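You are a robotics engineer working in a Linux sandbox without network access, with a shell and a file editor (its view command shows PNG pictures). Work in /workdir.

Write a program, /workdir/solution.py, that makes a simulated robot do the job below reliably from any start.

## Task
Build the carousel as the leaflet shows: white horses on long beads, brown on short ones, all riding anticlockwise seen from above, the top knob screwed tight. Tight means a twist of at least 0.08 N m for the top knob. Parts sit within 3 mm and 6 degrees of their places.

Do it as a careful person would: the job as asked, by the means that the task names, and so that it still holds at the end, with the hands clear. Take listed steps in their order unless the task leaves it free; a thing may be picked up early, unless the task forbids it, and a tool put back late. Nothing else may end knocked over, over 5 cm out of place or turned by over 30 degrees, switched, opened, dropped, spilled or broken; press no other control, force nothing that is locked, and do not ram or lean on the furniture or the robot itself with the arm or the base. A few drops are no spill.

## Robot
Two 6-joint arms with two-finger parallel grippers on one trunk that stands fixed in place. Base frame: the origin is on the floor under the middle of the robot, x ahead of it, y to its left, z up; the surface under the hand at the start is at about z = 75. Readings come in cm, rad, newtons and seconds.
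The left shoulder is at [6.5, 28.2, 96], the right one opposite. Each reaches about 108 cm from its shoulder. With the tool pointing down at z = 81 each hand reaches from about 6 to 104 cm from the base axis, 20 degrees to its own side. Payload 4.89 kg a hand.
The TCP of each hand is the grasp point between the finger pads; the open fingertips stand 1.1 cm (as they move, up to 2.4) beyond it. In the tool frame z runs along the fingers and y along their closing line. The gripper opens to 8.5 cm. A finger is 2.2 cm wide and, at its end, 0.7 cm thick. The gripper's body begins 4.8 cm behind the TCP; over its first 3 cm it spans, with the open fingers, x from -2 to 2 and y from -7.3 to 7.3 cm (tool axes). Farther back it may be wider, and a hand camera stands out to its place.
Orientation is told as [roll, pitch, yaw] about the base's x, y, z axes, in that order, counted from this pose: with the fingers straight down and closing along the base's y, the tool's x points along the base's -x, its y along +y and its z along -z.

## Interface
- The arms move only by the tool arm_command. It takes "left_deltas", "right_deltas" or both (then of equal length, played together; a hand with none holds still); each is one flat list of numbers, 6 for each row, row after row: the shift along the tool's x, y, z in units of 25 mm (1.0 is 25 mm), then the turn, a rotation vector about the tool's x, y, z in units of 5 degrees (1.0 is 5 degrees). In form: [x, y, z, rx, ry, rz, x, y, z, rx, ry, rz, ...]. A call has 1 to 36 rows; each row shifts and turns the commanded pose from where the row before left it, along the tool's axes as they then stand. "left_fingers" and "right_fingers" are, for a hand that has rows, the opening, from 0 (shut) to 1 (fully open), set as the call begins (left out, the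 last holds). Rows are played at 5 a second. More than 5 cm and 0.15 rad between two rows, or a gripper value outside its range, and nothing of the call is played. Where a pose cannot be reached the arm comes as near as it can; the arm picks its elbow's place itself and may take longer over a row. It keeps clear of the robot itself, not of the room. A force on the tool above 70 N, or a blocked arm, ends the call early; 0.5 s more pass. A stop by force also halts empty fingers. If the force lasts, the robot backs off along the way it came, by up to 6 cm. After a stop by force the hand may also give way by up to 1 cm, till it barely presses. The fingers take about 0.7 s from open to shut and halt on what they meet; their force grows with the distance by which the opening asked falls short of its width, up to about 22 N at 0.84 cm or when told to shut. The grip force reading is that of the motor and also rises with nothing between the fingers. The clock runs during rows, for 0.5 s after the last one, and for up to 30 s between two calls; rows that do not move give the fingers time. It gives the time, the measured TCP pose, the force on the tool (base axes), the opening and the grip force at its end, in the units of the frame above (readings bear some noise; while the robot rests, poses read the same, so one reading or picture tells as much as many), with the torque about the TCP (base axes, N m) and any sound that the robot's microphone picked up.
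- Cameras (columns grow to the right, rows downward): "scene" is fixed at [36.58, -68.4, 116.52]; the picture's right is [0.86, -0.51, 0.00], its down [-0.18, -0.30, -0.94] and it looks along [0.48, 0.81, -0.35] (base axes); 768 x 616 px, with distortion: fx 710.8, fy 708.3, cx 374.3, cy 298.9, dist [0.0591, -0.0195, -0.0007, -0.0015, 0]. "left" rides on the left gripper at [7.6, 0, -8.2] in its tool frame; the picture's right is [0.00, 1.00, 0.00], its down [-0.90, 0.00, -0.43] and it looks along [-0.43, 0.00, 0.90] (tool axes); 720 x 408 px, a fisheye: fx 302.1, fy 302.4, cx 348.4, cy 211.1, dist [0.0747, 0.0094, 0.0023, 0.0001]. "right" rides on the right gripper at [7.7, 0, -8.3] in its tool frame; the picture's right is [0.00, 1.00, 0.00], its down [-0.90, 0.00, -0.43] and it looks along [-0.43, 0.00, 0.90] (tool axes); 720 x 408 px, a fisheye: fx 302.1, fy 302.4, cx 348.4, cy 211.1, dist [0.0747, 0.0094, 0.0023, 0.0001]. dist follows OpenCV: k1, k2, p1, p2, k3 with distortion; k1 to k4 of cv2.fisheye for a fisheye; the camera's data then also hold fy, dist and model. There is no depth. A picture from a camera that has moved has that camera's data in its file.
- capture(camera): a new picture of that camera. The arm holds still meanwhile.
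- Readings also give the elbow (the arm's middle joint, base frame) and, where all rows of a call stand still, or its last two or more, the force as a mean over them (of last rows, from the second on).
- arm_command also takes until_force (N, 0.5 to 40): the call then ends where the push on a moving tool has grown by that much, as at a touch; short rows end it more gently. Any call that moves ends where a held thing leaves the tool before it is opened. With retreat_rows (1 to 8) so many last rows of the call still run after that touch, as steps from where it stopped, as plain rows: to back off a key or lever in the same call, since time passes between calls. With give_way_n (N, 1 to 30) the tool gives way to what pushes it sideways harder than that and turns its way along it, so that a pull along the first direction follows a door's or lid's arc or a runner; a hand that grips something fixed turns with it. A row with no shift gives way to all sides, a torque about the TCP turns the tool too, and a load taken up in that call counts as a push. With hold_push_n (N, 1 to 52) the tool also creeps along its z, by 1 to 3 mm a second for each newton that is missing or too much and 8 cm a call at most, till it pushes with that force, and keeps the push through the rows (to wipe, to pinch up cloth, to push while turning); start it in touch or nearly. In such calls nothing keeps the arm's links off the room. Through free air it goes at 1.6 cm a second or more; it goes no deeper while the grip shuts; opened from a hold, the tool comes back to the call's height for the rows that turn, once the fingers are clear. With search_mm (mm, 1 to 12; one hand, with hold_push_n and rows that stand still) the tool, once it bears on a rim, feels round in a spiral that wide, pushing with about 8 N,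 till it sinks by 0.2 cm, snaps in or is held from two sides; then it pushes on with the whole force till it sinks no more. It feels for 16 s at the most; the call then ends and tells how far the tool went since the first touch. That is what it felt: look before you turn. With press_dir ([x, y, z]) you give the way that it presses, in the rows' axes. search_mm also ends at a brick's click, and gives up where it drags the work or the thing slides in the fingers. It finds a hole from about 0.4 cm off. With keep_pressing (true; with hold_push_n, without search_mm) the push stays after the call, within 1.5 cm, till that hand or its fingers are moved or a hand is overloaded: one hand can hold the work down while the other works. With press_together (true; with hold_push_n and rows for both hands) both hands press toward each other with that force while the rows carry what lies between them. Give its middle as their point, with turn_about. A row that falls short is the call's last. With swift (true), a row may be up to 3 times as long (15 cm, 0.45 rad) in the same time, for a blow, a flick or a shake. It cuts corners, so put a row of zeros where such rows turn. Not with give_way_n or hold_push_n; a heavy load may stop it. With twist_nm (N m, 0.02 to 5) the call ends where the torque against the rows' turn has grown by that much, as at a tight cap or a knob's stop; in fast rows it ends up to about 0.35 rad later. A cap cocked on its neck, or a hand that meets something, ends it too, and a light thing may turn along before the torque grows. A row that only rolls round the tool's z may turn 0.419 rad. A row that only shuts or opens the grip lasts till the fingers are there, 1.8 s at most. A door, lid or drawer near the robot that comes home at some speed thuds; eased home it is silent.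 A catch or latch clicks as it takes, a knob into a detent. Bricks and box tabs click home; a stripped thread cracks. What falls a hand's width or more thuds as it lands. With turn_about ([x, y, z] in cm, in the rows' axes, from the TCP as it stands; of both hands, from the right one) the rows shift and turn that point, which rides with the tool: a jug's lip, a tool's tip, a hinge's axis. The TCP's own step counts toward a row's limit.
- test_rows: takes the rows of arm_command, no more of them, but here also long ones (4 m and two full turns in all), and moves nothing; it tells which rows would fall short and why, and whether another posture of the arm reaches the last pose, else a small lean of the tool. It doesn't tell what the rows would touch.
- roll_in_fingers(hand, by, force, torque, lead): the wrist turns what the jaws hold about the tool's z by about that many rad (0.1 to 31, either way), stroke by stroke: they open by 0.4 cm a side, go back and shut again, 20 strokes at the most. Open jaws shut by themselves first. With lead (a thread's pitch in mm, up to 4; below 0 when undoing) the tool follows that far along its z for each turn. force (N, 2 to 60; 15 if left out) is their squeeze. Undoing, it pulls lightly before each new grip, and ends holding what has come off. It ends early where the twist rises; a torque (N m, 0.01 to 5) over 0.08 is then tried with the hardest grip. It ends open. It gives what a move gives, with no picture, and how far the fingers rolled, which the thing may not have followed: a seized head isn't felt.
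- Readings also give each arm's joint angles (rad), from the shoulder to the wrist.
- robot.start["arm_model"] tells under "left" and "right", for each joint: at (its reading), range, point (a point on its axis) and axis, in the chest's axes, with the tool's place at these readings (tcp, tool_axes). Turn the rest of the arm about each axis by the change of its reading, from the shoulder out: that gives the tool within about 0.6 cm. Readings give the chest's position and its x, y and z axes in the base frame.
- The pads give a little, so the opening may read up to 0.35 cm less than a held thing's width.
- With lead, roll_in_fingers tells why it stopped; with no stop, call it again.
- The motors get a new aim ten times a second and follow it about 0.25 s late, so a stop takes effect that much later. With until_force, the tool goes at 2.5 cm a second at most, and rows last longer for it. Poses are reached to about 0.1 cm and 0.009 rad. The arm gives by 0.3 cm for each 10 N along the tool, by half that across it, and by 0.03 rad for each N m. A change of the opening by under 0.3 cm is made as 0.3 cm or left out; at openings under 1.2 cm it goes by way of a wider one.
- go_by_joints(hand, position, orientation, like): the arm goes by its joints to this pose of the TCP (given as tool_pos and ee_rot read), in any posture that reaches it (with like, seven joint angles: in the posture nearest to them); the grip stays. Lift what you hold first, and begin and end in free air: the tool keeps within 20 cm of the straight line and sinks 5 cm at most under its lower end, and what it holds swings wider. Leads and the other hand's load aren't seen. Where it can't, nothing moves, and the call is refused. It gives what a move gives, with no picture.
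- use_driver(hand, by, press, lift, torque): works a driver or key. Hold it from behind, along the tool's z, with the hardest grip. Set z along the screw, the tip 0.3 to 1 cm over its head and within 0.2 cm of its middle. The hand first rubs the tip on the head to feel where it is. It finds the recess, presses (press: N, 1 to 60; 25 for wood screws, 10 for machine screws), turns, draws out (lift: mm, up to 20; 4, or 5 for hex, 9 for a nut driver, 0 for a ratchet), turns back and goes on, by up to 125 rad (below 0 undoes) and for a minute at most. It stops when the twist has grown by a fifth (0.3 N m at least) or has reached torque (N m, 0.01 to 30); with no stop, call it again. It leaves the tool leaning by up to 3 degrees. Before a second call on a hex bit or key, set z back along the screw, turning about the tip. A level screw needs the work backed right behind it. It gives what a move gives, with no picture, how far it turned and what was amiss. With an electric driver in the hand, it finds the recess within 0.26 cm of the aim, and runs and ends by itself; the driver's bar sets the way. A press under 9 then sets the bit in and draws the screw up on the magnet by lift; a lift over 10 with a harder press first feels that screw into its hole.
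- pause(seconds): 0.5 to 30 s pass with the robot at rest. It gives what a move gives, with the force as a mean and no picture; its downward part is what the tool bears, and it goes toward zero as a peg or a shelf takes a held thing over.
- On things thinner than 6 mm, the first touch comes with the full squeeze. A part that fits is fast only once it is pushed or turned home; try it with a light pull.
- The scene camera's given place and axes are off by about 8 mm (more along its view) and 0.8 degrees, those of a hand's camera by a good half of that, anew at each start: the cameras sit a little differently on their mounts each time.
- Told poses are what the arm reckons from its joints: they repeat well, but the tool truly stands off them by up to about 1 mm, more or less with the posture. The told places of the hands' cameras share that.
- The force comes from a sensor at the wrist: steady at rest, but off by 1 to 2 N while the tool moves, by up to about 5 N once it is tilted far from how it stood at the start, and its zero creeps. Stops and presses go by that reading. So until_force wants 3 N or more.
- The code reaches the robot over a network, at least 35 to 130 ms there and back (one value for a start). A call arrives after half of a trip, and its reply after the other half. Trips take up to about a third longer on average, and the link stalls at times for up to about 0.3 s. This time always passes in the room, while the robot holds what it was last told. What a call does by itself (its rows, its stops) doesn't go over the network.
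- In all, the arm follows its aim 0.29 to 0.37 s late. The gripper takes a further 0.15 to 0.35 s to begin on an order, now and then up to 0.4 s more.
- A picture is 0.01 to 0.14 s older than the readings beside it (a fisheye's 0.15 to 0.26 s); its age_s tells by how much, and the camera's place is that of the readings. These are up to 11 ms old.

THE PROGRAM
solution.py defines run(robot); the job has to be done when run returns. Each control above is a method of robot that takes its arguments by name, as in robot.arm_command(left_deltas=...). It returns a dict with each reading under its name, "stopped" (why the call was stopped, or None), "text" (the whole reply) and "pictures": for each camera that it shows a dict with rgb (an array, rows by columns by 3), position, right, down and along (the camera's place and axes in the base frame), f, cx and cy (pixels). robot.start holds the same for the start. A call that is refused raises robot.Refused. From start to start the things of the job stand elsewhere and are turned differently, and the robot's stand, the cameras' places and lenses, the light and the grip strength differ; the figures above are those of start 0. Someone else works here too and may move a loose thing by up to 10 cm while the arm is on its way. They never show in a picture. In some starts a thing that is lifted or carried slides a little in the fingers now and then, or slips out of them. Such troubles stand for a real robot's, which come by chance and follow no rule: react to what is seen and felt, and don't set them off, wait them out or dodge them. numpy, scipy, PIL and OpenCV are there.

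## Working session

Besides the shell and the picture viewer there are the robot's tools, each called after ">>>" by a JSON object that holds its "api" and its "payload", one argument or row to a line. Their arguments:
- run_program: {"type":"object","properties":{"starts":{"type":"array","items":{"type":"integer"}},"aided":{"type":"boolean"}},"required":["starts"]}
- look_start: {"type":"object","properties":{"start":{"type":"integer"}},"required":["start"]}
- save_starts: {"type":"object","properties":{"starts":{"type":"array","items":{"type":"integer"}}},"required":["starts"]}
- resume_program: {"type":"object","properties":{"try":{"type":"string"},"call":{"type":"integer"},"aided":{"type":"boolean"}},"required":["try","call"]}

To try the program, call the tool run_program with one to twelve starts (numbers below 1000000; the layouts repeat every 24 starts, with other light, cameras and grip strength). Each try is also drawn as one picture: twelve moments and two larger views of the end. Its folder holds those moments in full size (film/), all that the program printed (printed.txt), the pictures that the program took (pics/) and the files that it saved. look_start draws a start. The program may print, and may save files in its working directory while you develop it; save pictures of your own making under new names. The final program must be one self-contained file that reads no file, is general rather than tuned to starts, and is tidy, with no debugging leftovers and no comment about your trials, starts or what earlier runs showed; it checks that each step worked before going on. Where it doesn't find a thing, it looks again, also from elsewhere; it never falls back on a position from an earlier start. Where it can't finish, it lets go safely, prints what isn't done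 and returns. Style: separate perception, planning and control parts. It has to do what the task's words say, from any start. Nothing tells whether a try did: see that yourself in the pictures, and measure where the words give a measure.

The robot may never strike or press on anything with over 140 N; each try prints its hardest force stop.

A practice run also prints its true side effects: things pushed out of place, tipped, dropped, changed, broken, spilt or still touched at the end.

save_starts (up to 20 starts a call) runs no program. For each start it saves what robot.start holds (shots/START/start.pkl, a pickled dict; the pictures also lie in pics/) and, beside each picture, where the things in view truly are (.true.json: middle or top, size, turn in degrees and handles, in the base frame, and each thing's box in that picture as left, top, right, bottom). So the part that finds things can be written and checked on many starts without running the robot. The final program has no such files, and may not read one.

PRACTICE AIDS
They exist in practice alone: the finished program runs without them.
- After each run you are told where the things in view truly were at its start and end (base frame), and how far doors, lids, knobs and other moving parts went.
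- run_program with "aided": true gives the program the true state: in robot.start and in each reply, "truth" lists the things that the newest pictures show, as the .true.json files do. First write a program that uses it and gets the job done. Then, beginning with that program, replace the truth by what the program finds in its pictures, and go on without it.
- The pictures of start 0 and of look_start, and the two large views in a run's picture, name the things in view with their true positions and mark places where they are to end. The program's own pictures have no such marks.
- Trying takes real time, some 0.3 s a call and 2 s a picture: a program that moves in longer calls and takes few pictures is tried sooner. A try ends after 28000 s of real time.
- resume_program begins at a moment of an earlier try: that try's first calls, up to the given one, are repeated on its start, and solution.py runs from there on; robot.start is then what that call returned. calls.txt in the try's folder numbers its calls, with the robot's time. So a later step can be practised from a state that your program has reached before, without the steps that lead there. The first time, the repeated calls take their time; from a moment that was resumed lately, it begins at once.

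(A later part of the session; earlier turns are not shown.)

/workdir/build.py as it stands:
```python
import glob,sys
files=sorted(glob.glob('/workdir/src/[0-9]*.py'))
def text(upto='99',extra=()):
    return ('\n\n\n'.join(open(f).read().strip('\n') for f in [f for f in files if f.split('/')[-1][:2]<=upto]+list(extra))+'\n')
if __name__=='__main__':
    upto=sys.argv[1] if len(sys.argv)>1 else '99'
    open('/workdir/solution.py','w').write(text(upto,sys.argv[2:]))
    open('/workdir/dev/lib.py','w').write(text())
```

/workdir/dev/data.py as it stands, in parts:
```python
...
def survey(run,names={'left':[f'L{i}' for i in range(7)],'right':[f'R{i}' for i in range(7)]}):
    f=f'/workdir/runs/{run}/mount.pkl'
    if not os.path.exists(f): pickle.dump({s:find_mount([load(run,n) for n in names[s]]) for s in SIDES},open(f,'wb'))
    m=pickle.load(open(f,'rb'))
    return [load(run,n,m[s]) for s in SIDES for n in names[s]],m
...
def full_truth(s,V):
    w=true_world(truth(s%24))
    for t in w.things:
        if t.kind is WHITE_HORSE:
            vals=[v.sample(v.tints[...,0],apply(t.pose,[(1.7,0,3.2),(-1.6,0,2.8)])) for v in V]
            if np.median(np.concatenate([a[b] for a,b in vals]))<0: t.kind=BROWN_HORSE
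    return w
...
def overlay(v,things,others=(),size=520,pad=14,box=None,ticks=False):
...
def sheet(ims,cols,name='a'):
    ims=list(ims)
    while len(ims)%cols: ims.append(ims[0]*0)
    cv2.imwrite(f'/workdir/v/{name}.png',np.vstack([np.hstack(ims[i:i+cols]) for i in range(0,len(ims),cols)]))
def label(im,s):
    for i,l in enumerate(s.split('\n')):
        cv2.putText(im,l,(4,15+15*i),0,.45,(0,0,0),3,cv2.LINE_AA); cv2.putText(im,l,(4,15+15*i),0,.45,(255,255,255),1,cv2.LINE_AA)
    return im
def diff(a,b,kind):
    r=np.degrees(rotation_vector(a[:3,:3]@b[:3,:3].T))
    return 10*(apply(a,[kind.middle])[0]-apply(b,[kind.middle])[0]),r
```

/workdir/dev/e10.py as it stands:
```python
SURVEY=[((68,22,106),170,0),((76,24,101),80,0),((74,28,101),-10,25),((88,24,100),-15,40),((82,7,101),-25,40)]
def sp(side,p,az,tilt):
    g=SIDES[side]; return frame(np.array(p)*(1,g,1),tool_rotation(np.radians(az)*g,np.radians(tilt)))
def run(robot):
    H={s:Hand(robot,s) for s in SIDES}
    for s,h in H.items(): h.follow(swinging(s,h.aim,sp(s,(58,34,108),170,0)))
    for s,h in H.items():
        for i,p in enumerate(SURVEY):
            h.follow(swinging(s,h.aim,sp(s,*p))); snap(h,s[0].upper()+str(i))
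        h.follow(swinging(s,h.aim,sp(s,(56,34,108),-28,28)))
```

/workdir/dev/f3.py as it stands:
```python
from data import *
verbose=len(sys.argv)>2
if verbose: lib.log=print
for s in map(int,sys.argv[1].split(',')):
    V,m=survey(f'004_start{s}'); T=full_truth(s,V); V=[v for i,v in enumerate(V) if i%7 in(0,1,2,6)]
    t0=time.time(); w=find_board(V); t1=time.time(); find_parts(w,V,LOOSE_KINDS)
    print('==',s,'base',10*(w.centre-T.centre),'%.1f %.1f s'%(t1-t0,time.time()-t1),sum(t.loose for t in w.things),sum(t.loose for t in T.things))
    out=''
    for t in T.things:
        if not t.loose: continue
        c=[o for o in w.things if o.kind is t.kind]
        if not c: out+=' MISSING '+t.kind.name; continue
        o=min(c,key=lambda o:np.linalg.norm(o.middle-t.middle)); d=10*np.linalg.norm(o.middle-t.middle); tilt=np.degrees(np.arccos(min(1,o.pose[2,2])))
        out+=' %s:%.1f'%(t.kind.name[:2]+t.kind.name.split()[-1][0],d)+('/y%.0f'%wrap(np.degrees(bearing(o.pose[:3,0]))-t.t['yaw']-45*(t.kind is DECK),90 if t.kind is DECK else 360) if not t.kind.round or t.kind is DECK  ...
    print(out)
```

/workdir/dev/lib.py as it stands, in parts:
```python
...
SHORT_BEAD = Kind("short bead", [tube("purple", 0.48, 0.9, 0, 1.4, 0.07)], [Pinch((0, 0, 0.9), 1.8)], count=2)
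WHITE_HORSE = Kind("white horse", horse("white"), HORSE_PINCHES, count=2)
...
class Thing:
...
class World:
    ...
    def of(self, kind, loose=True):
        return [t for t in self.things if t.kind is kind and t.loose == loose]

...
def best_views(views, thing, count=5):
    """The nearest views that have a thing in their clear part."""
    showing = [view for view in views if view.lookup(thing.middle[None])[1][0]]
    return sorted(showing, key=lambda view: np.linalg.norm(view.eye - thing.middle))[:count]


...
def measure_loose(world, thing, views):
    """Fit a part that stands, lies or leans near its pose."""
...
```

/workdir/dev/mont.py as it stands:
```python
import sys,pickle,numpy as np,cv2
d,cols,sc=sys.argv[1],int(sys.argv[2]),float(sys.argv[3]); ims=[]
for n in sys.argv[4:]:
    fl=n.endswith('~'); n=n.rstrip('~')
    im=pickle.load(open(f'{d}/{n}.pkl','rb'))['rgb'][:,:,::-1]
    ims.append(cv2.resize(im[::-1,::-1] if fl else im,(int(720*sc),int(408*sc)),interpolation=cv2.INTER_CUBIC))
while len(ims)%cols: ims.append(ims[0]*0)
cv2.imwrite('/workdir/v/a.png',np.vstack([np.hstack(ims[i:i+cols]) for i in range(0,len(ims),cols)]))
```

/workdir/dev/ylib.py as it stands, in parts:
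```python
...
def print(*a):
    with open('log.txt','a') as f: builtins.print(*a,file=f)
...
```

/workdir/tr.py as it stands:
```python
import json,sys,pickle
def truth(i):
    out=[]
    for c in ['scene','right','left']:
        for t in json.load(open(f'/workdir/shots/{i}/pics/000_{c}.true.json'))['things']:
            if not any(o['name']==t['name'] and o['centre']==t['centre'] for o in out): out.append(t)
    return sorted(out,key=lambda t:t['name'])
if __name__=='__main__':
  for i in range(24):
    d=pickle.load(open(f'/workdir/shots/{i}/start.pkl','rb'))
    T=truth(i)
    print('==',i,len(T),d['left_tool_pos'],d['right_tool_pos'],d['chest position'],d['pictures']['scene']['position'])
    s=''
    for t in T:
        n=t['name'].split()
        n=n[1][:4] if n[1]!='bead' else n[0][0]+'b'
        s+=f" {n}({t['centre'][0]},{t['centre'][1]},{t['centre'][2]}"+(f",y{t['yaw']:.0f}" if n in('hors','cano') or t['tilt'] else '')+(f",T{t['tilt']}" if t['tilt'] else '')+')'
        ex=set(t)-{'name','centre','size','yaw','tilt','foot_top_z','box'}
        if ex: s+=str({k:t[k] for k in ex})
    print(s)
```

```bash
cd /workdir && sed -i 's/^SURVEY=.*/SURVEY=[((68,22,106),170,0),((76,24,101),80,0),((74,28,101),-22,25),((88,24,100),-25,40),((82,7,101),-38,40)]/' dev/e10.py && python build.py 99 dev/aid.py dev/e10.py && python dev/fake.py 3
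```

```text
(no output)
```

>>> {"api": "run_program", "payload": {
  "starts": [31,35,38,44,46,25,43,42]
}}

```text
start 31: the program ran to its end; ended at 53 s after 34 calls; force stops 0; side effects: none; picture: runs/012_start31/film.png
truly, at the start (base frame, cm): carousel deck middle [86.5, 22.0, 77.6], turned -90.0 degrees; centre column middle [70.3, 10.7, 80.1], turned -63.0 degrees; striped canopy middle [86.5, -33.0, 78.1], turned -90.0 degrees; carousel pole middle [74.0, 19.5, 81.2], turned -90.0 degrees; long bead middle [96.2, -12.8, 76.5], turned 97.0 degrees; carousel horse middle [68.0, -17.4, 78.7], turned 33.0 degrees; carousel pole middle [74.0, 14.5, 81.2], turned -90.0 degrees; short bead middle [97.1, -17.2, 75.8], turned 96.0 degrees; carousel horse middle [67.3, -23.9, 78.7], turned 7.0 degrees; carousel pole middle [74.0, 9.5, 81.2], turned -90.0 degrees; long bead middle [65.3, -33.1, 77.4], turned -59.0 degrees; carousel horse middle [98.5, 7.0, 75.7], turned -118.0 degrees; carousel pole middle [74.0, 4.5, 81.2], turned -90.0 degrees; short bead middle [89.3, 4.9, 76.6], turned 155.0 degrees; carousel horse middle [70.7, -10.3, 78.7], turned -136.0 degrees; top knob middle [74.0, -36.5, 77.8], turned -90.0 degrees
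truly, at the end (base frame, cm): carousel deck middle [86.5, 22.0, 77.6], turned -90.0 degrees; centre column middle [70.3, 10.7, 80.1], turned -63.0 degrees; striped canopy middle [86.5, -33.0, 78.1], turned -90.0 degrees; carousel pole middle [74.0, 19.5, 81.2], turned -90.0 degrees; long bead middle [96.2, -12.8, 76.5], turned 97.0 degrees; carousel horse middle [68.0, -17.4, 78.7], turned 33.0 degrees; carousel pole middle [74.0, 14.5, 81.2], turned -90.0 degrees; short bead middle [97.1, -17.2, 75.8], turned 96.0 degrees; carousel horse middle [67.3, -23.9, 78.7], turned 7.0 degrees; carousel pole middle [74.0, 9.5, 81.2], turned -90.0 degrees; long bead middle [65.3, -33.1, 77.4], turned -59.0 degrees; carousel horse middle [98.5, 7.0, 75.7], turned -118.0 degrees; carousel pole middle [74.0, 4.5, 81.2], turned -90.0 degrees; short bead middle [89.3, 4.9, 76.6], turned 155.0 degrees; carousel horse middle [70.7, -10.3, 78.7], turned -136.0 degrees; top knob middle [74.0, -36.5, 77.8], turned -90.0 degrees

start 35: the program ran to its end; ended at 52 s after 34 calls; force stops 0; side effects: none; picture: runs/012_start35/film.png
truly, at the start (base frame, cm): carousel deck middle [93.6, 24.1, 77.6], turned -78.0 degrees; centre column middle [71.5, 0.4, 80.1], turned 54.0 degrees; striped canopy middle [91.5, -33.0, 78.1], turned -90.0 degrees; carousel pole middle [79.0, 19.5, 81.2], turned -90.0 degrees; long bead middle [90.8, -16.9, 77.4], turned -121.0 degrees; carousel horse middle [75.7, -10.9, 78.7], turned -3.0 degrees; carousel pole middle [79.0, 14.5, 81.2], turned -90.0 degrees; short bead middle [70.5, -14.5, 76.6], turned -28.0 degrees; carousel horse middle [95.6, -21.6, 78.7], turned -156.0 degrees; carousel pole middle [79.0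, 9.5, 81.2], turned -90.0 degrees; long bead middle [79.0, -30.5, 77.4], turned -90.0 degrees; carousel horse middle [73.8, 21.5, 78.7], turned 112.0 degrees; carousel pole middle [79.0, 4.5, 81.2], turned -90.0 degrees; short bead middle [83.6, -16.5, 76.6], turned -54.0 degrees; carousel horse middle [100.6, 2.9, 78.2], turned -71.0 degrees; top knob middle [79.0, -36.5, 77.8], turned -90.0 degrees
truly, at the end (base frame, cm): carousel deck middle [93.6, 24.1, 77.6], turned -78.0 degrees; centre column middle [71.5, 0.4, 80.1], turned 54.0 degrees; striped canopy middle [91.5, -33.0, 78.1], turned -90.0 degrees; carousel pole middle [79.0, 19.5, 81.2], turned -90.0 degrees; long bead middle [90.8, -16.9, 77.4], turned -121.0 degrees; carousel horse middle [75.7, -10.9, 78.7], turned -3.0 degrees; carousel pole middle [79.0, 14.5, 81.2], turned -90.0 degrees; short bead middle [70.5, -14.5, 76.6], turned -28.0 degrees; carousel horse middle [95.6, -21.6, 78.7], turned -156.0 degrees; carousel pole middle [79.0, 9.5, 81.2], turned -90.0 degrees; long bead middle [79.0, -30.5, 77.4], turned -90.0 degrees; carousel horse middle [73.8, 21.5, 78.7], turned 112.0 degrees; carousel pole middle [79.0, 4.5, 81.2], turned -90.0 degrees; short bead middle [83.6, -16.5, 76.6], turned -54.0 degrees; carousel horse middle [100.6, 2.9, 78.2], turned -71.0 degrees; top knob middle [79.0, -36.5, 77.8], turned -90.0 degrees

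start 38: the program ran to its end; ended at 54 s after 34 calls; force stops 0; side effects: none; picture: runs/012_start38/film.png
truly, at the start (base frame, cm): carousel deck middle [94.3, 33.3, 77.6], turned -64.0 degrees; centre column middle [69.1, 18.2, 80.1], turned 42.0 degrees; striped canopy middle [91.5, -23.0, 78.1], turned -90.0 degrees; carousel pole middle [79.0, 29.5, 81.2], turned -90.0 degrees; long bead middle [101.8, -2.5, 75.8], turned 98.0 degrees; carousel horse middle [77.0, -1.4, 78.7], turned 55.0 degrees; carousel pole middle [79.0, 24.5, 81.2], turned -90.0 degrees; short bead middle [103.3, -10.0, 75.7], turned -22.0 degrees; carousel horse middle [74.7, -11.8, 78.7], turned 30.0 degrees; carousel pole middle [79.0, 19.5, 81.2], turned -90.0 degrees; long bead middle [69.6, -23.5, 77.4], turned 91.0 degrees; carousel horse middle [69.0, 31.3, 78.7], turned -34.0 degrees; carousel pole middle [79.0, 14.5, 81.2], turned -90.0 degrees; short bead middle [90.8, -6.2, 76.6], turned -172.0 degrees; carousel horse middle [72.8, 4.2, 78.7], turned 168.0 degrees; top knob middle [79.0, -26.5, 77.8], turned -90.0 degrees
truly, at the end (base frame, cm): carousel deck middle [94.3, 33.3, 77.6], turned -64.0 degrees; centre column middle [69.1, 18.2, 80.1], turned 42.0 degrees; striped canopy middle [91.5, -23.0, 78.1], turned -90.0 degrees; carousel pole middle [79.0, 29.5, 81.2], turned -90.0 degrees; long bead middle [101.8, -2.5, 75.8], turned 98.0 degrees; carousel horse middle [77.0, -1.4, 78.7], turned 55.0 degrees; carousel pole middle [79.0, 24.5, 81.2], turned -90.0 degrees; short bead middle [103.3, -10.0, 75.7], turned -22.0 degrees; carousel horse middle [74.7, -11.8, 78.7], turned 30.0 degrees; carousel pole middle [79.0, 19.5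, 81.2], turned -90.0 degrees; long bead middle [69.6, -23.5, 77.4], turned 91.0 degrees; carousel horse middle [69.0, 31.3, 78.7], turned -34.0 degrees; carousel pole middle [79.0, 14.5, 81.2], turned -90.0 degrees; short bead middle [90.8, -6.2, 76.6], turned -172.0 degrees; carousel horse middle [72.8, 4.2, 78.7], turned 168.0 degrees; top knob middle [79.0, -26.5, 77.8], turned -90.0 degrees

start 44: the program ran to its end; ended at 56 s after 34 calls; force stops 0; side effects: none; picture: runs/012_start44/film.png
truly, at the start (base frame, cm): carousel deck middle [89.4, 34.0, 77.6], turned -179.0 degrees; centre column middle [65.8, 20.8, 80.1], turned 101.0 degrees; striped canopy middle [86.5, -23.0, 78.1], turned -90.0 degrees; carousel pole middle [74.0, 29.5, 81.2], turned -90.0 degrees; long bead middle [70.0, -8.7, 77.4], turned -57.0 degrees; carousel horse middle [96.5, 6.5, 77.8], turned 77.0 degrees; carousel pole middle [74.0, 24.5, 81.2], turned -90.0 degrees; short bead middle [96.8, -5.6, 75.8], turned 84.0 degrees; carousel horse middle [69.3, -1.4, 78.7], turned 63.0 degrees; carousel pole middle [74.0, 19.5, 81.2], turned -90.0 degrees; long bead middle [74.0, -20.5, 77.4], turned -90.0 degrees; carousel horse middle [87.0, 21.6, 78.7], turned 169.0 degrees; carousel pole middle [74.0, 14.5, 81.2], turned -90.0 degrees; short bead middle [68.5, 4.7, 76.6], turned 150.0 degrees; carousel horse middle [98.2, 17.1, 75.7], turned -102.0 degrees; top knob middle [74.0, -26.5, 77.8], turned -90.0 degrees
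truly, at the end (base frame, cm): carousel deck middle [89.4, 34.0, 77.6], turned -179.0 degrees; centre column middle [65.8, 20.8, 80.1], turned 101.0 degrees; striped canopy middle [86.5, -23.0, 78.1], turned -90.0 degrees; carousel pole middle [74.0, 29.5, 81.2], turned -90.0 degrees; long bead middle [70.0, -8.7, 77.4], turned -57.0 degrees; carousel horse middle [96.5, 6.5, 77.8], turned 77.0 degrees; carousel pole middle [74.0, 24.5, 81.2], turned -90.0 degrees; short bead middle [96.8, -5.6, 75.8], turned 84.0 degrees; carousel horse middle [69.3, -1.4, 78.7], turned 63.0 degrees; carousel pole middle [74.0, 19.5, 81.2], turned -90.0 degrees; long bead middle [74.0, -20.5, 77.4], turned -90.0 degrees; carousel horse middle [87.0, 21.6, 78.7], turned 169.0 degrees; carousel pole middle [74.0, 14.5, 81.2], turned -90.0 degrees; short bead middle [68.5, 4.7, 76.6], turned 150.0 degrees; carousel horse middle [98.2, 17.1, 75.7], turned -102.0 degrees; top knob middle [74.0, -26.5, 77.8], turned -90.0 degrees

start 46: the program ran to its end; ended at 54 s after 34 calls; force stops 0; side effects: none; picture: runs/012_start46/film.png
truly, at the start (base frame, cm): carousel deck middle [94.3, 28.5, 77.6], turned -132.0 degrees; centre column middle [76.5, 28.0, 80.1], turned 16.0 degrees; striped canopy middle [91.5, -28.0, 78.1], turned -90.0 degrees; carousel pole middle [79.0, 24.5, 81.2], turned -90.0 degrees; long bead middle [80.3, -17.0, 77.4], turned -124.0 degrees; carousel horse middle [69.2, -17.0, 78.7], turned 45.0 degrees; carousel pole middle [79.0, 19.5, 81.2], turned -90.0 degrees; short bead middle [72.2, 11.3, 76.6], turned -173.0 degrees; carousel horse middle [103.4, -14.7, 75.7], turned -136.0 degrees; carousel pole middle [79.0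, 14.5, 81.2], turned -90.0 degrees; long bead middle [69.9, -35.3, 77.4], turned 78.0 degrees; carousel horse middle [101.2, -4.4, 77.8], turned 99.0 degrees; carousel pole middle [79.0, 9.5, 81.2], turned -90.0 degrees; short bead middle [87.8, -17.4, 76.6], turned -138.0 degrees; carousel horse middle [77.2, -0.6, 78.7], turned -23.0 degrees; top knob middle [79.0, -31.5, 77.8], turned -90.0 degrees
truly, at the end (base frame, cm): carousel deck middle [94.3, 28.5, 77.6], turned -132.0 degrees; centre column middle [76.5, 28.0, 80.1], turned 16.0 degrees; striped canopy middle [91.5, -28.0, 78.1], turned -90.0 degrees; carousel pole middle [79.0, 24.5, 81.2], turned -90.0 degrees; long bead middle [80.3, -17.0, 77.4], turned -124.0 degrees; carousel horse middle [69.2, -17.0, 78.7], turned 45.0 degrees; carousel pole middle [79.0, 19.5, 81.2], turned -90.0 degrees; short bead middle [72.2, 11.3, 76.6], turned -173.0 degrees; carousel horse middle [103.4, -14.7, 75.7], turned -136.0 degrees; carousel pole middle [79.0, 14.5, 81.2], turned -90.0 degrees; long bead middle [69.9, -35.3, 77.4], turned 78.0 degrees; carousel horse middle [101.2, -4.4, 77.8], turned 99.0 degrees; carousel pole middle [79.0, 9.5, 81.2], turned -90.0 degrees; short bead middle [87.8, -17.4, 76.6], turned -138.0 degrees; carousel horse middle [77.2, -0.6, 78.7], turned -23.0 degrees; top knob middle [79.0, -31.5, 77.8], turned -90.0 degrees

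start 25: the program ran to its end; ended at 53 s after 34 calls; force stops 0; side effects: none; picture: runs/012_start25/film.png
truly, at the start (base frame, cm): carousel deck middle [86.5, 27.0, 77.6], turned -90.0 degrees; centre column middle [64.6, 14.3, 80.1], turned 176.0 degrees; striped canopy middle [86.5, -28.0, 78.1], turned -90.0 degrees; carousel pole middle [74.0, 24.5, 81.2], turned -90.0 degrees; long bead middle [92.6, -16.6, 77.4], turned 76.0 degrees; carousel horse middle [66.3, -7.0, 78.7], turned 37.0 degrees; carousel pole middle [74.0, 19.5, 81.2], turned -90.0 degrees; short bead middle [66.3, -1.4, 76.6], turned 136.0 degrees; carousel horse middle [86.1, -15.2, 78.7], turned 29.0 degrees; carousel pole middle [74.0, 14.5, 81.2], turned -90.0 degrees; long bead middle [74.0, -25.5, 77.4], turned -90.0 degrees; carousel horse middle [67.1, 8.1, 78.7], turned -34.0 degrees; carousel pole middle [74.0, 9.5, 81.2], turned -90.0 degrees; short bead middle [97.6, -10.5, 75.7], turned -68.0 degrees; carousel horse middle [91.8, 11.5, 78.7], turned -109.0 degrees; top knob middle [64.7, -29.8, 77.3], turned -100.0 degrees
truly, at the end (base frame, cm): carousel deck middle [86.5, 27.0, 77.6], turned -90.0 degrees; centre column middle [64.6, 14.3, 80.1], turned 176.0 degrees; striped canopy middle [86.5, -28.0, 78.1], turned -90.0 degrees; carousel pole middle [74.0, 24.5, 81.2], turned -90.0 degrees; long bead middle [92.6, -16.6, 77.4], turned 76.0 degrees; carousel horse middle [66.3, -7.0, 78.7], turned 37.0 degrees; carousel pole middle [74.0, 19.5, 81.2], turned -90.0 degrees; short bead middle [66.3, -1.4, 76.6], turned 136.0 degrees; carousel horse middle [86.1, -15.2, 78.7], turned 29.0 degrees; carousel pole middle [74.0, 14.5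, 81.2], turned -90.0 degrees; long bead middle [74.0, -25.5, 77.4], turned -90.0 degrees; carousel horse middle [67.1, 8.1, 78.7], turned -34.0 degrees; carousel pole middle [74.0, 9.5, 81.2], turned -90.0 degrees; short bead middle [97.6, -10.5, 75.7], turned -68.0 degrees; carousel horse middle [91.8, 11.5, 78.7], turned -109.0 degrees; top knob middle [64.7, -29.8, 77.3], turned -100.0 degrees

start 43: the program ran to its end; ended at 54 s after 34 calls; force stops 0; side effects: none; picture: runs/012_start43/film.png
truly, at the start (base frame, cm): carousel deck middle [86.5, 22.0, 77.6], turned -90.0 degrees; centre column middle [69.4, 24.2, 80.1], turned -168.0 degrees; striped canopy middle [86.5, -33.0, 78.1], turned -90.0 degrees; carousel pole middle [74.0, 19.5, 81.2], turned -90.0 degrees; long bead middle [78.5, -20.5, 77.4], turned -98.0 degrees; carousel horse middle [67.8, -18.1, 78.7], turned -178.0 degrees; carousel pole middle [74.0, 14.5, 81.2], turned -90.0 degrees; short bead middle [96.4, -17.5, 75.7], turned 99.0 degrees; carousel horse middle [90.0, -19.2, 78.7], turned -90.0 degrees; carousel pole middle [74.0, 9.5, 81.2], turned -90.0 degrees; long bead middle [74.0, -30.5, 77.4], turned -90.0 degrees; carousel horse middle [72.3, -10.6, 78.7], turned 178.0 degrees; carousel pole middle [74.0, 4.5, 81.2], turned -90.0 degrees; short bead middle [64.8, -12.3, 76.6], turned -161.0 degrees; carousel horse middle [95.8, 8.1, 78.2], turned 21.0 degrees; top knob middle [64.4, -27.7, 77.3], turned -160.0 degrees
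truly, at the end (base frame, cm): carousel deck middle [86.5, 22.0, 77.6], turned -90.0 degrees; centre column middle [69.4, 24.2, 80.1], turned -168.0 degrees; striped canopy middle [86.5, -33.0, 78.1], turned -90.0 degrees; carousel pole middle [74.0, 19.5, 81.2], turned -90.0 degrees; long bead middle [78.5, -20.5, 77.4], turned -98.0 degrees; carousel horse middle [67.8, -18.1, 78.7], turned -178.0 degrees; carousel pole middle [74.0, 14.5, 81.2], turned -90.0 degrees; short bead middle [96.4, -17.5, 75.7], turned 99.0 degrees; carousel horse middle [90.0, -19.2, 78.7], turned -90.0 degrees; carousel pole middle [74.0, 9.5, 81.2], turned -90.0 degrees; long bead middle [74.0, -30.5, 77.4], turned -90.0 degrees; carousel horse middle [72.3, -10.6, 78.7], turned 178.0 degrees; carousel pole middle [74.0, 4.5, 81.2], turned -90.0 degrees; short bead middle [64.8, -12.3, 76.6], turned -161.0 degrees; carousel horse middle [95.8, 8.1, 78.2], turned 21.0 degrees; top knob middle [64.4, -27.7, 77.3], turned -160.0 degrees

start 42: the program ran to its end; ended at 54 s after 34 calls; force stops 0; side effects: none; picture: runs/012_start42/film.png
truly, at the start (base frame, cm): carousel deck middle [95.4, 35.1, 77.6], turned 167.0 degrees; centre column middle [72.2, 16.8, 80.1], turned -138.0 degrees; striped canopy middle [91.5, -18.0, 78.1], turned -90.0 degrees; carousel pole middle [79.0, 34.5, 81.2], turned -90.0 degrees; long bead middle [104.1, -2.7, 76.5], turned 180.0 degrees; carousel horse middle [72.2, 22.1, 78.7], turned 165.0 degrees; carousel pole middle [79.0, 29.5, 81.2], turned -90.0 degrees; short bead middle [71.6, 9.1, 76.6], turned -55.0 degrees; carousel horse middle [93.7, -5.7, 78.7], turned 10.0 degrees; carousel pole middle [79.0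, 24.5, 81.2], turned -90.0 degrees; long bead middle [79.0, -15.5, 77.4], turned -90.0 degrees; carousel horse middle [70.2, 28.7, 78.7], turned 72.0 degrees; carousel pole middle [79.0, 19.5, 81.2], turned -90.0 degrees; short bead middle [80.0, 11.8, 76.6], turned 168.0 degrees; carousel horse middle [76.2, 5.6, 78.7], turned 66.0 degrees; top knob middle [79.0, -21.5, 77.8], turned -90.0 degrees
truly, at the end (base frame, cm): carousel deck middle [95.4, 35.1, 77.6], turned 167.0 degrees; centre column middle [72.2, 16.8, 80.1], turned -138.0 degrees; striped canopy middle [91.5, -18.0, 78.1], turned -90.0 degrees; carousel pole middle [79.0, 34.5, 81.2], turned -90.0 degrees; long bead middle [104.1, -2.7, 76.5], turned 180.0 degrees; carousel horse middle [72.2, 22.1, 78.7], turned 165.0 degrees; carousel pole middle [79.0, 29.5, 81.2], turned -90.0 degrees; short bead middle [71.6, 9.1, 76.6], turned -55.0 degrees; carousel horse middle [93.7, -5.7, 78.7], turned 10.0 degrees; carousel pole middle [79.0, 24.5, 81.2], turned -90.0 degrees; long bead middle [79.0, -15.5, 77.4], turned -90.0 degrees; carousel horse middle [70.2, 28.7, 78.7], turned 72.0 degrees; carousel pole middle [79.0, 19.5, 81.2], turned -90.0 degrees; short bead middle [80.0, 11.8, 76.6], turned 168.0 degrees; carousel horse middle [76.2, 5.6, 78.7], turned 66.0 degrees; top knob middle [79.0, -21.5, 77.8], turned -90.0 degrees
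```

```bash
cd /workdir && sed -i "s/def survey(run,names=.*/def survey(run):\n    n=7 if run[:3] in('004','005') else 5; names={'left':[f'L{i}' for i in range(n)],'right':[f'R{i}' for i in range(n)]}/" dev/data.py && sed -i "s/V,m=survey(f'004_start{s}'); T=full_truth(s,V); V=.*/V,m=survey(f'012_start{s}'); T=full_truth(s,V)/" dev/f3.py && cd dev && (OMP_NUM_THREADS=1 OPENBLAS_NUM_THREADS=1 python f3.py 31,35,38,44 > /tmp/o1 & OMP_NUM_THREADS=1 OPENBLAS_NUM_THREADS=1 python f3.py 46,25,43,42 > /tmp/o2; wait; cat /tmp/o1 /tmp/o2); cd ..; python dev/mont.py runs/012_start46 3 0.85 L0 L1 L2 L3 L4 R0 R2 R3 R4
```

```text
== 31 base [0.99 1.16 0.  ] 0.7 19.3 s 16 16
 ded:1.4/y-44 whh:1.4/y-0 brh:1.9/y0 whh:2.4/y-0/T90(90) brh:1.4/y0 pop:1.5 pop:1.7 pop:1.8 pop:2.2 coc:2.0 lob:1.5 lob:1.6 shb:2.0/T84(90) shb:3.3/T90(0) cac:1.9 knk:1.5
== 35 base [ 0.45 -0.14  0.  ] 0.6 19.9 s 16 16
 ded:0.5/y29 whh:0.9/y0 brh:0.5/y0 whh:1.0/y-0 brh:1.1/y-0/T14(14) pop:0.3 pop:0.3 pop:0.4 pop:0.7 coc:0.6 lob:0.5 lob:0.5 shb:1.6/T97(0) shb:0.7/T99(0) cac:0.9 knk:1.1
== 38 base [-0.49 -0.1   0.  ] 0.6 18.2 s 16 16
 ded:0.6/y15 whh:0.6/y0 brh:0.5/y-0 whh:0.6/y-0 brh:1.6/y-0 pop:0.7 pop:0.7 pop:0.4 pop:1.0 coc:0.7 lob:1.3/T90(90) lob:0.4 shb:2.3/T90(0) shb:0.3 cac:0.5 knk:0.1
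== 44 base [-1.25  0.91  0.  ] 0.6 21.2 s 16 16
 ded:0.7/y-45 whh:0.3/y0 brh:2.4/y0 whh:1.1/y-0 brh:1.2/y-0/T90(90) pop:2.4 pop:1.6 pop:1.1 pop:1.0 coc:0.8 lob:1.4 lob:1.1 shb:2.6/T96(90) shb:1.2/T84(0) cac:1.0 knk:1.0
== 46 base [ 0.88 -0.66  0.  ] 0.7 19.0 s 16 16
 ded:1.0/y-0 whh:1.0/y-0 brh:1.3/y-1/T90(90) whh:1.2/y0 brh:1.3/y0 pop:1.1 pop:1.1 pop:1.0 pop:1.1 coc:1.2 lob:1.4 lob:1.0 shb:1.2 shb:1.5 cac:1.6 knk:1.2
== 25 base [0.06 0.11 0.  ] 0.7 18.8 s 16 16
 ded:0.7/y-45 whh:0.2/y-0 brh:0.9/y0 whh:1.1/y0 brh:0.8/y0 pop:0.4 pop:0.7 pop:0.5 pop:0.7 coc:0.8 lob:0.6 lob:0.8 shb:0.8/T97(0) shb:2.1/T84(0) cac:1.1 knk:0.4/T90(90)
== 43 base [-0.84  0.49  0.  ] 0.7 19.4 s 16 16
 ded:0.7/y45 whh:0.8/y0 brh:1.3/y0 whh:0.6/y0 brh:0.9/y0/T14(14) pop:0.7 pop:0.5 pop:0.4 pop:0.4 coc:0.7 lob:1.0 lob:0.9 shb:3.2/T90(0) shb:0.8 cac:0.6 knk:1.2/T90(90)
== 42 base [-0.4  -1.56  0.  ] 0.6 18.9 s 15 16
 ded:1.9/y-30 whh:67.9/y-94 brh:1.8/y-0 whh:1.2/y-1 brh:1.1/y0 pop:2.1 pop:1.4 pop:1.6 pop:1.7 coc:1.4 lob:1.3 lob:1.3 shb:2.9/T95(0) shb:1.1/T84(0) cac:1.2 knk:1.5
```

View /workdir/v/a.png

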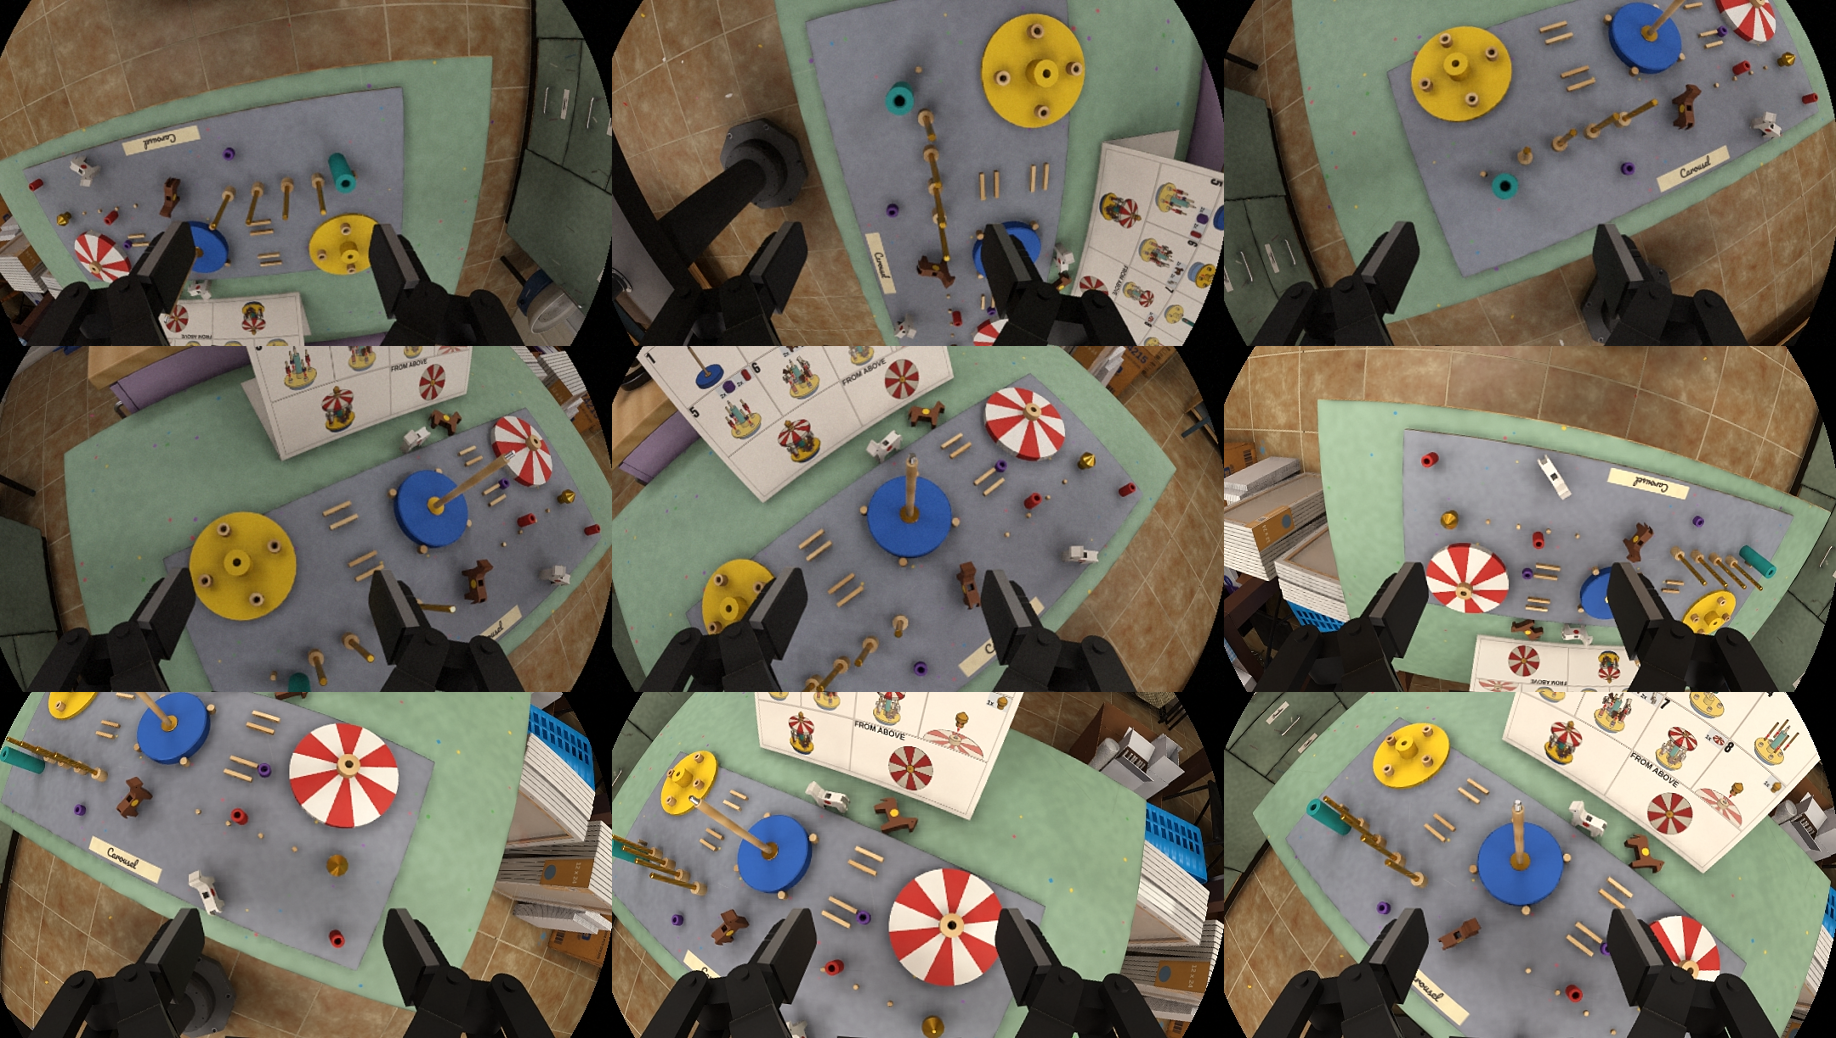

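```bash
cd /workdir/dev && cat > f4.py <<'E'
from data import *
ims=[]
for s,kind,p in ((35,SHORT_BEAD,(70.5,-14.5,76.6)),(42,SHORT_BEAD,(80,11.8,76.6)),(44,SHORT_BEAD,(96.8,-5.6,75.8)),(42,WHITE_HORSE,(71,25,78))):
    V,m=survey(f'012_start{s}'); T=full_truth(s,V); t=min(T.of(kind),key=lambda t:np.linalg.norm(t.middle-p))
    vs=best_views(V,t,6); f=measure_loose(T,t,V); print(s,f.support,f.seen,diff(f.pose,t.pose,kind))
    ims+=[label(overlay(v,[Thing(kind,f.pose)],T.things,300,8),v.name[-4:]) for v in vs]
sheet(ims,6)
E
python f4.py; python f3.py 42 v | grep white
```

```text
35 0.6736538646679234 140 (array([ 0.56, -0.11, -0.03]), array([-0., -0.,  0.]))
42 0.7805728970197079 124 (array([-0.49, -0.94, -0.04]), array([-0.01, -0.02, -0.01]))
44 0.695456301662481 128 (array([ 0.72,  1.28, -0.88]), array([ 0.01,  0.02, -2.22]))
42 0.7873462245524306 321 (array([-0.16, -0.76, -0.01]), array([ 0.  ,  0.05, -0.6 ]))
   cand white horse 0.48 0.17 220 [106.73  27.91  77.8 ]
   cand white horse 0.46 0.1 301 [106.59  25.99  77.8 ]
   cand white horse 0.44 0.2 190 [106.92   5.91  77.81]
   cand white horse 0.44 0.2 168 [106.93  15.01  77.66]
   cand white horse 0.44 0.79 318 [70.18 28.59 78.7 ]
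```

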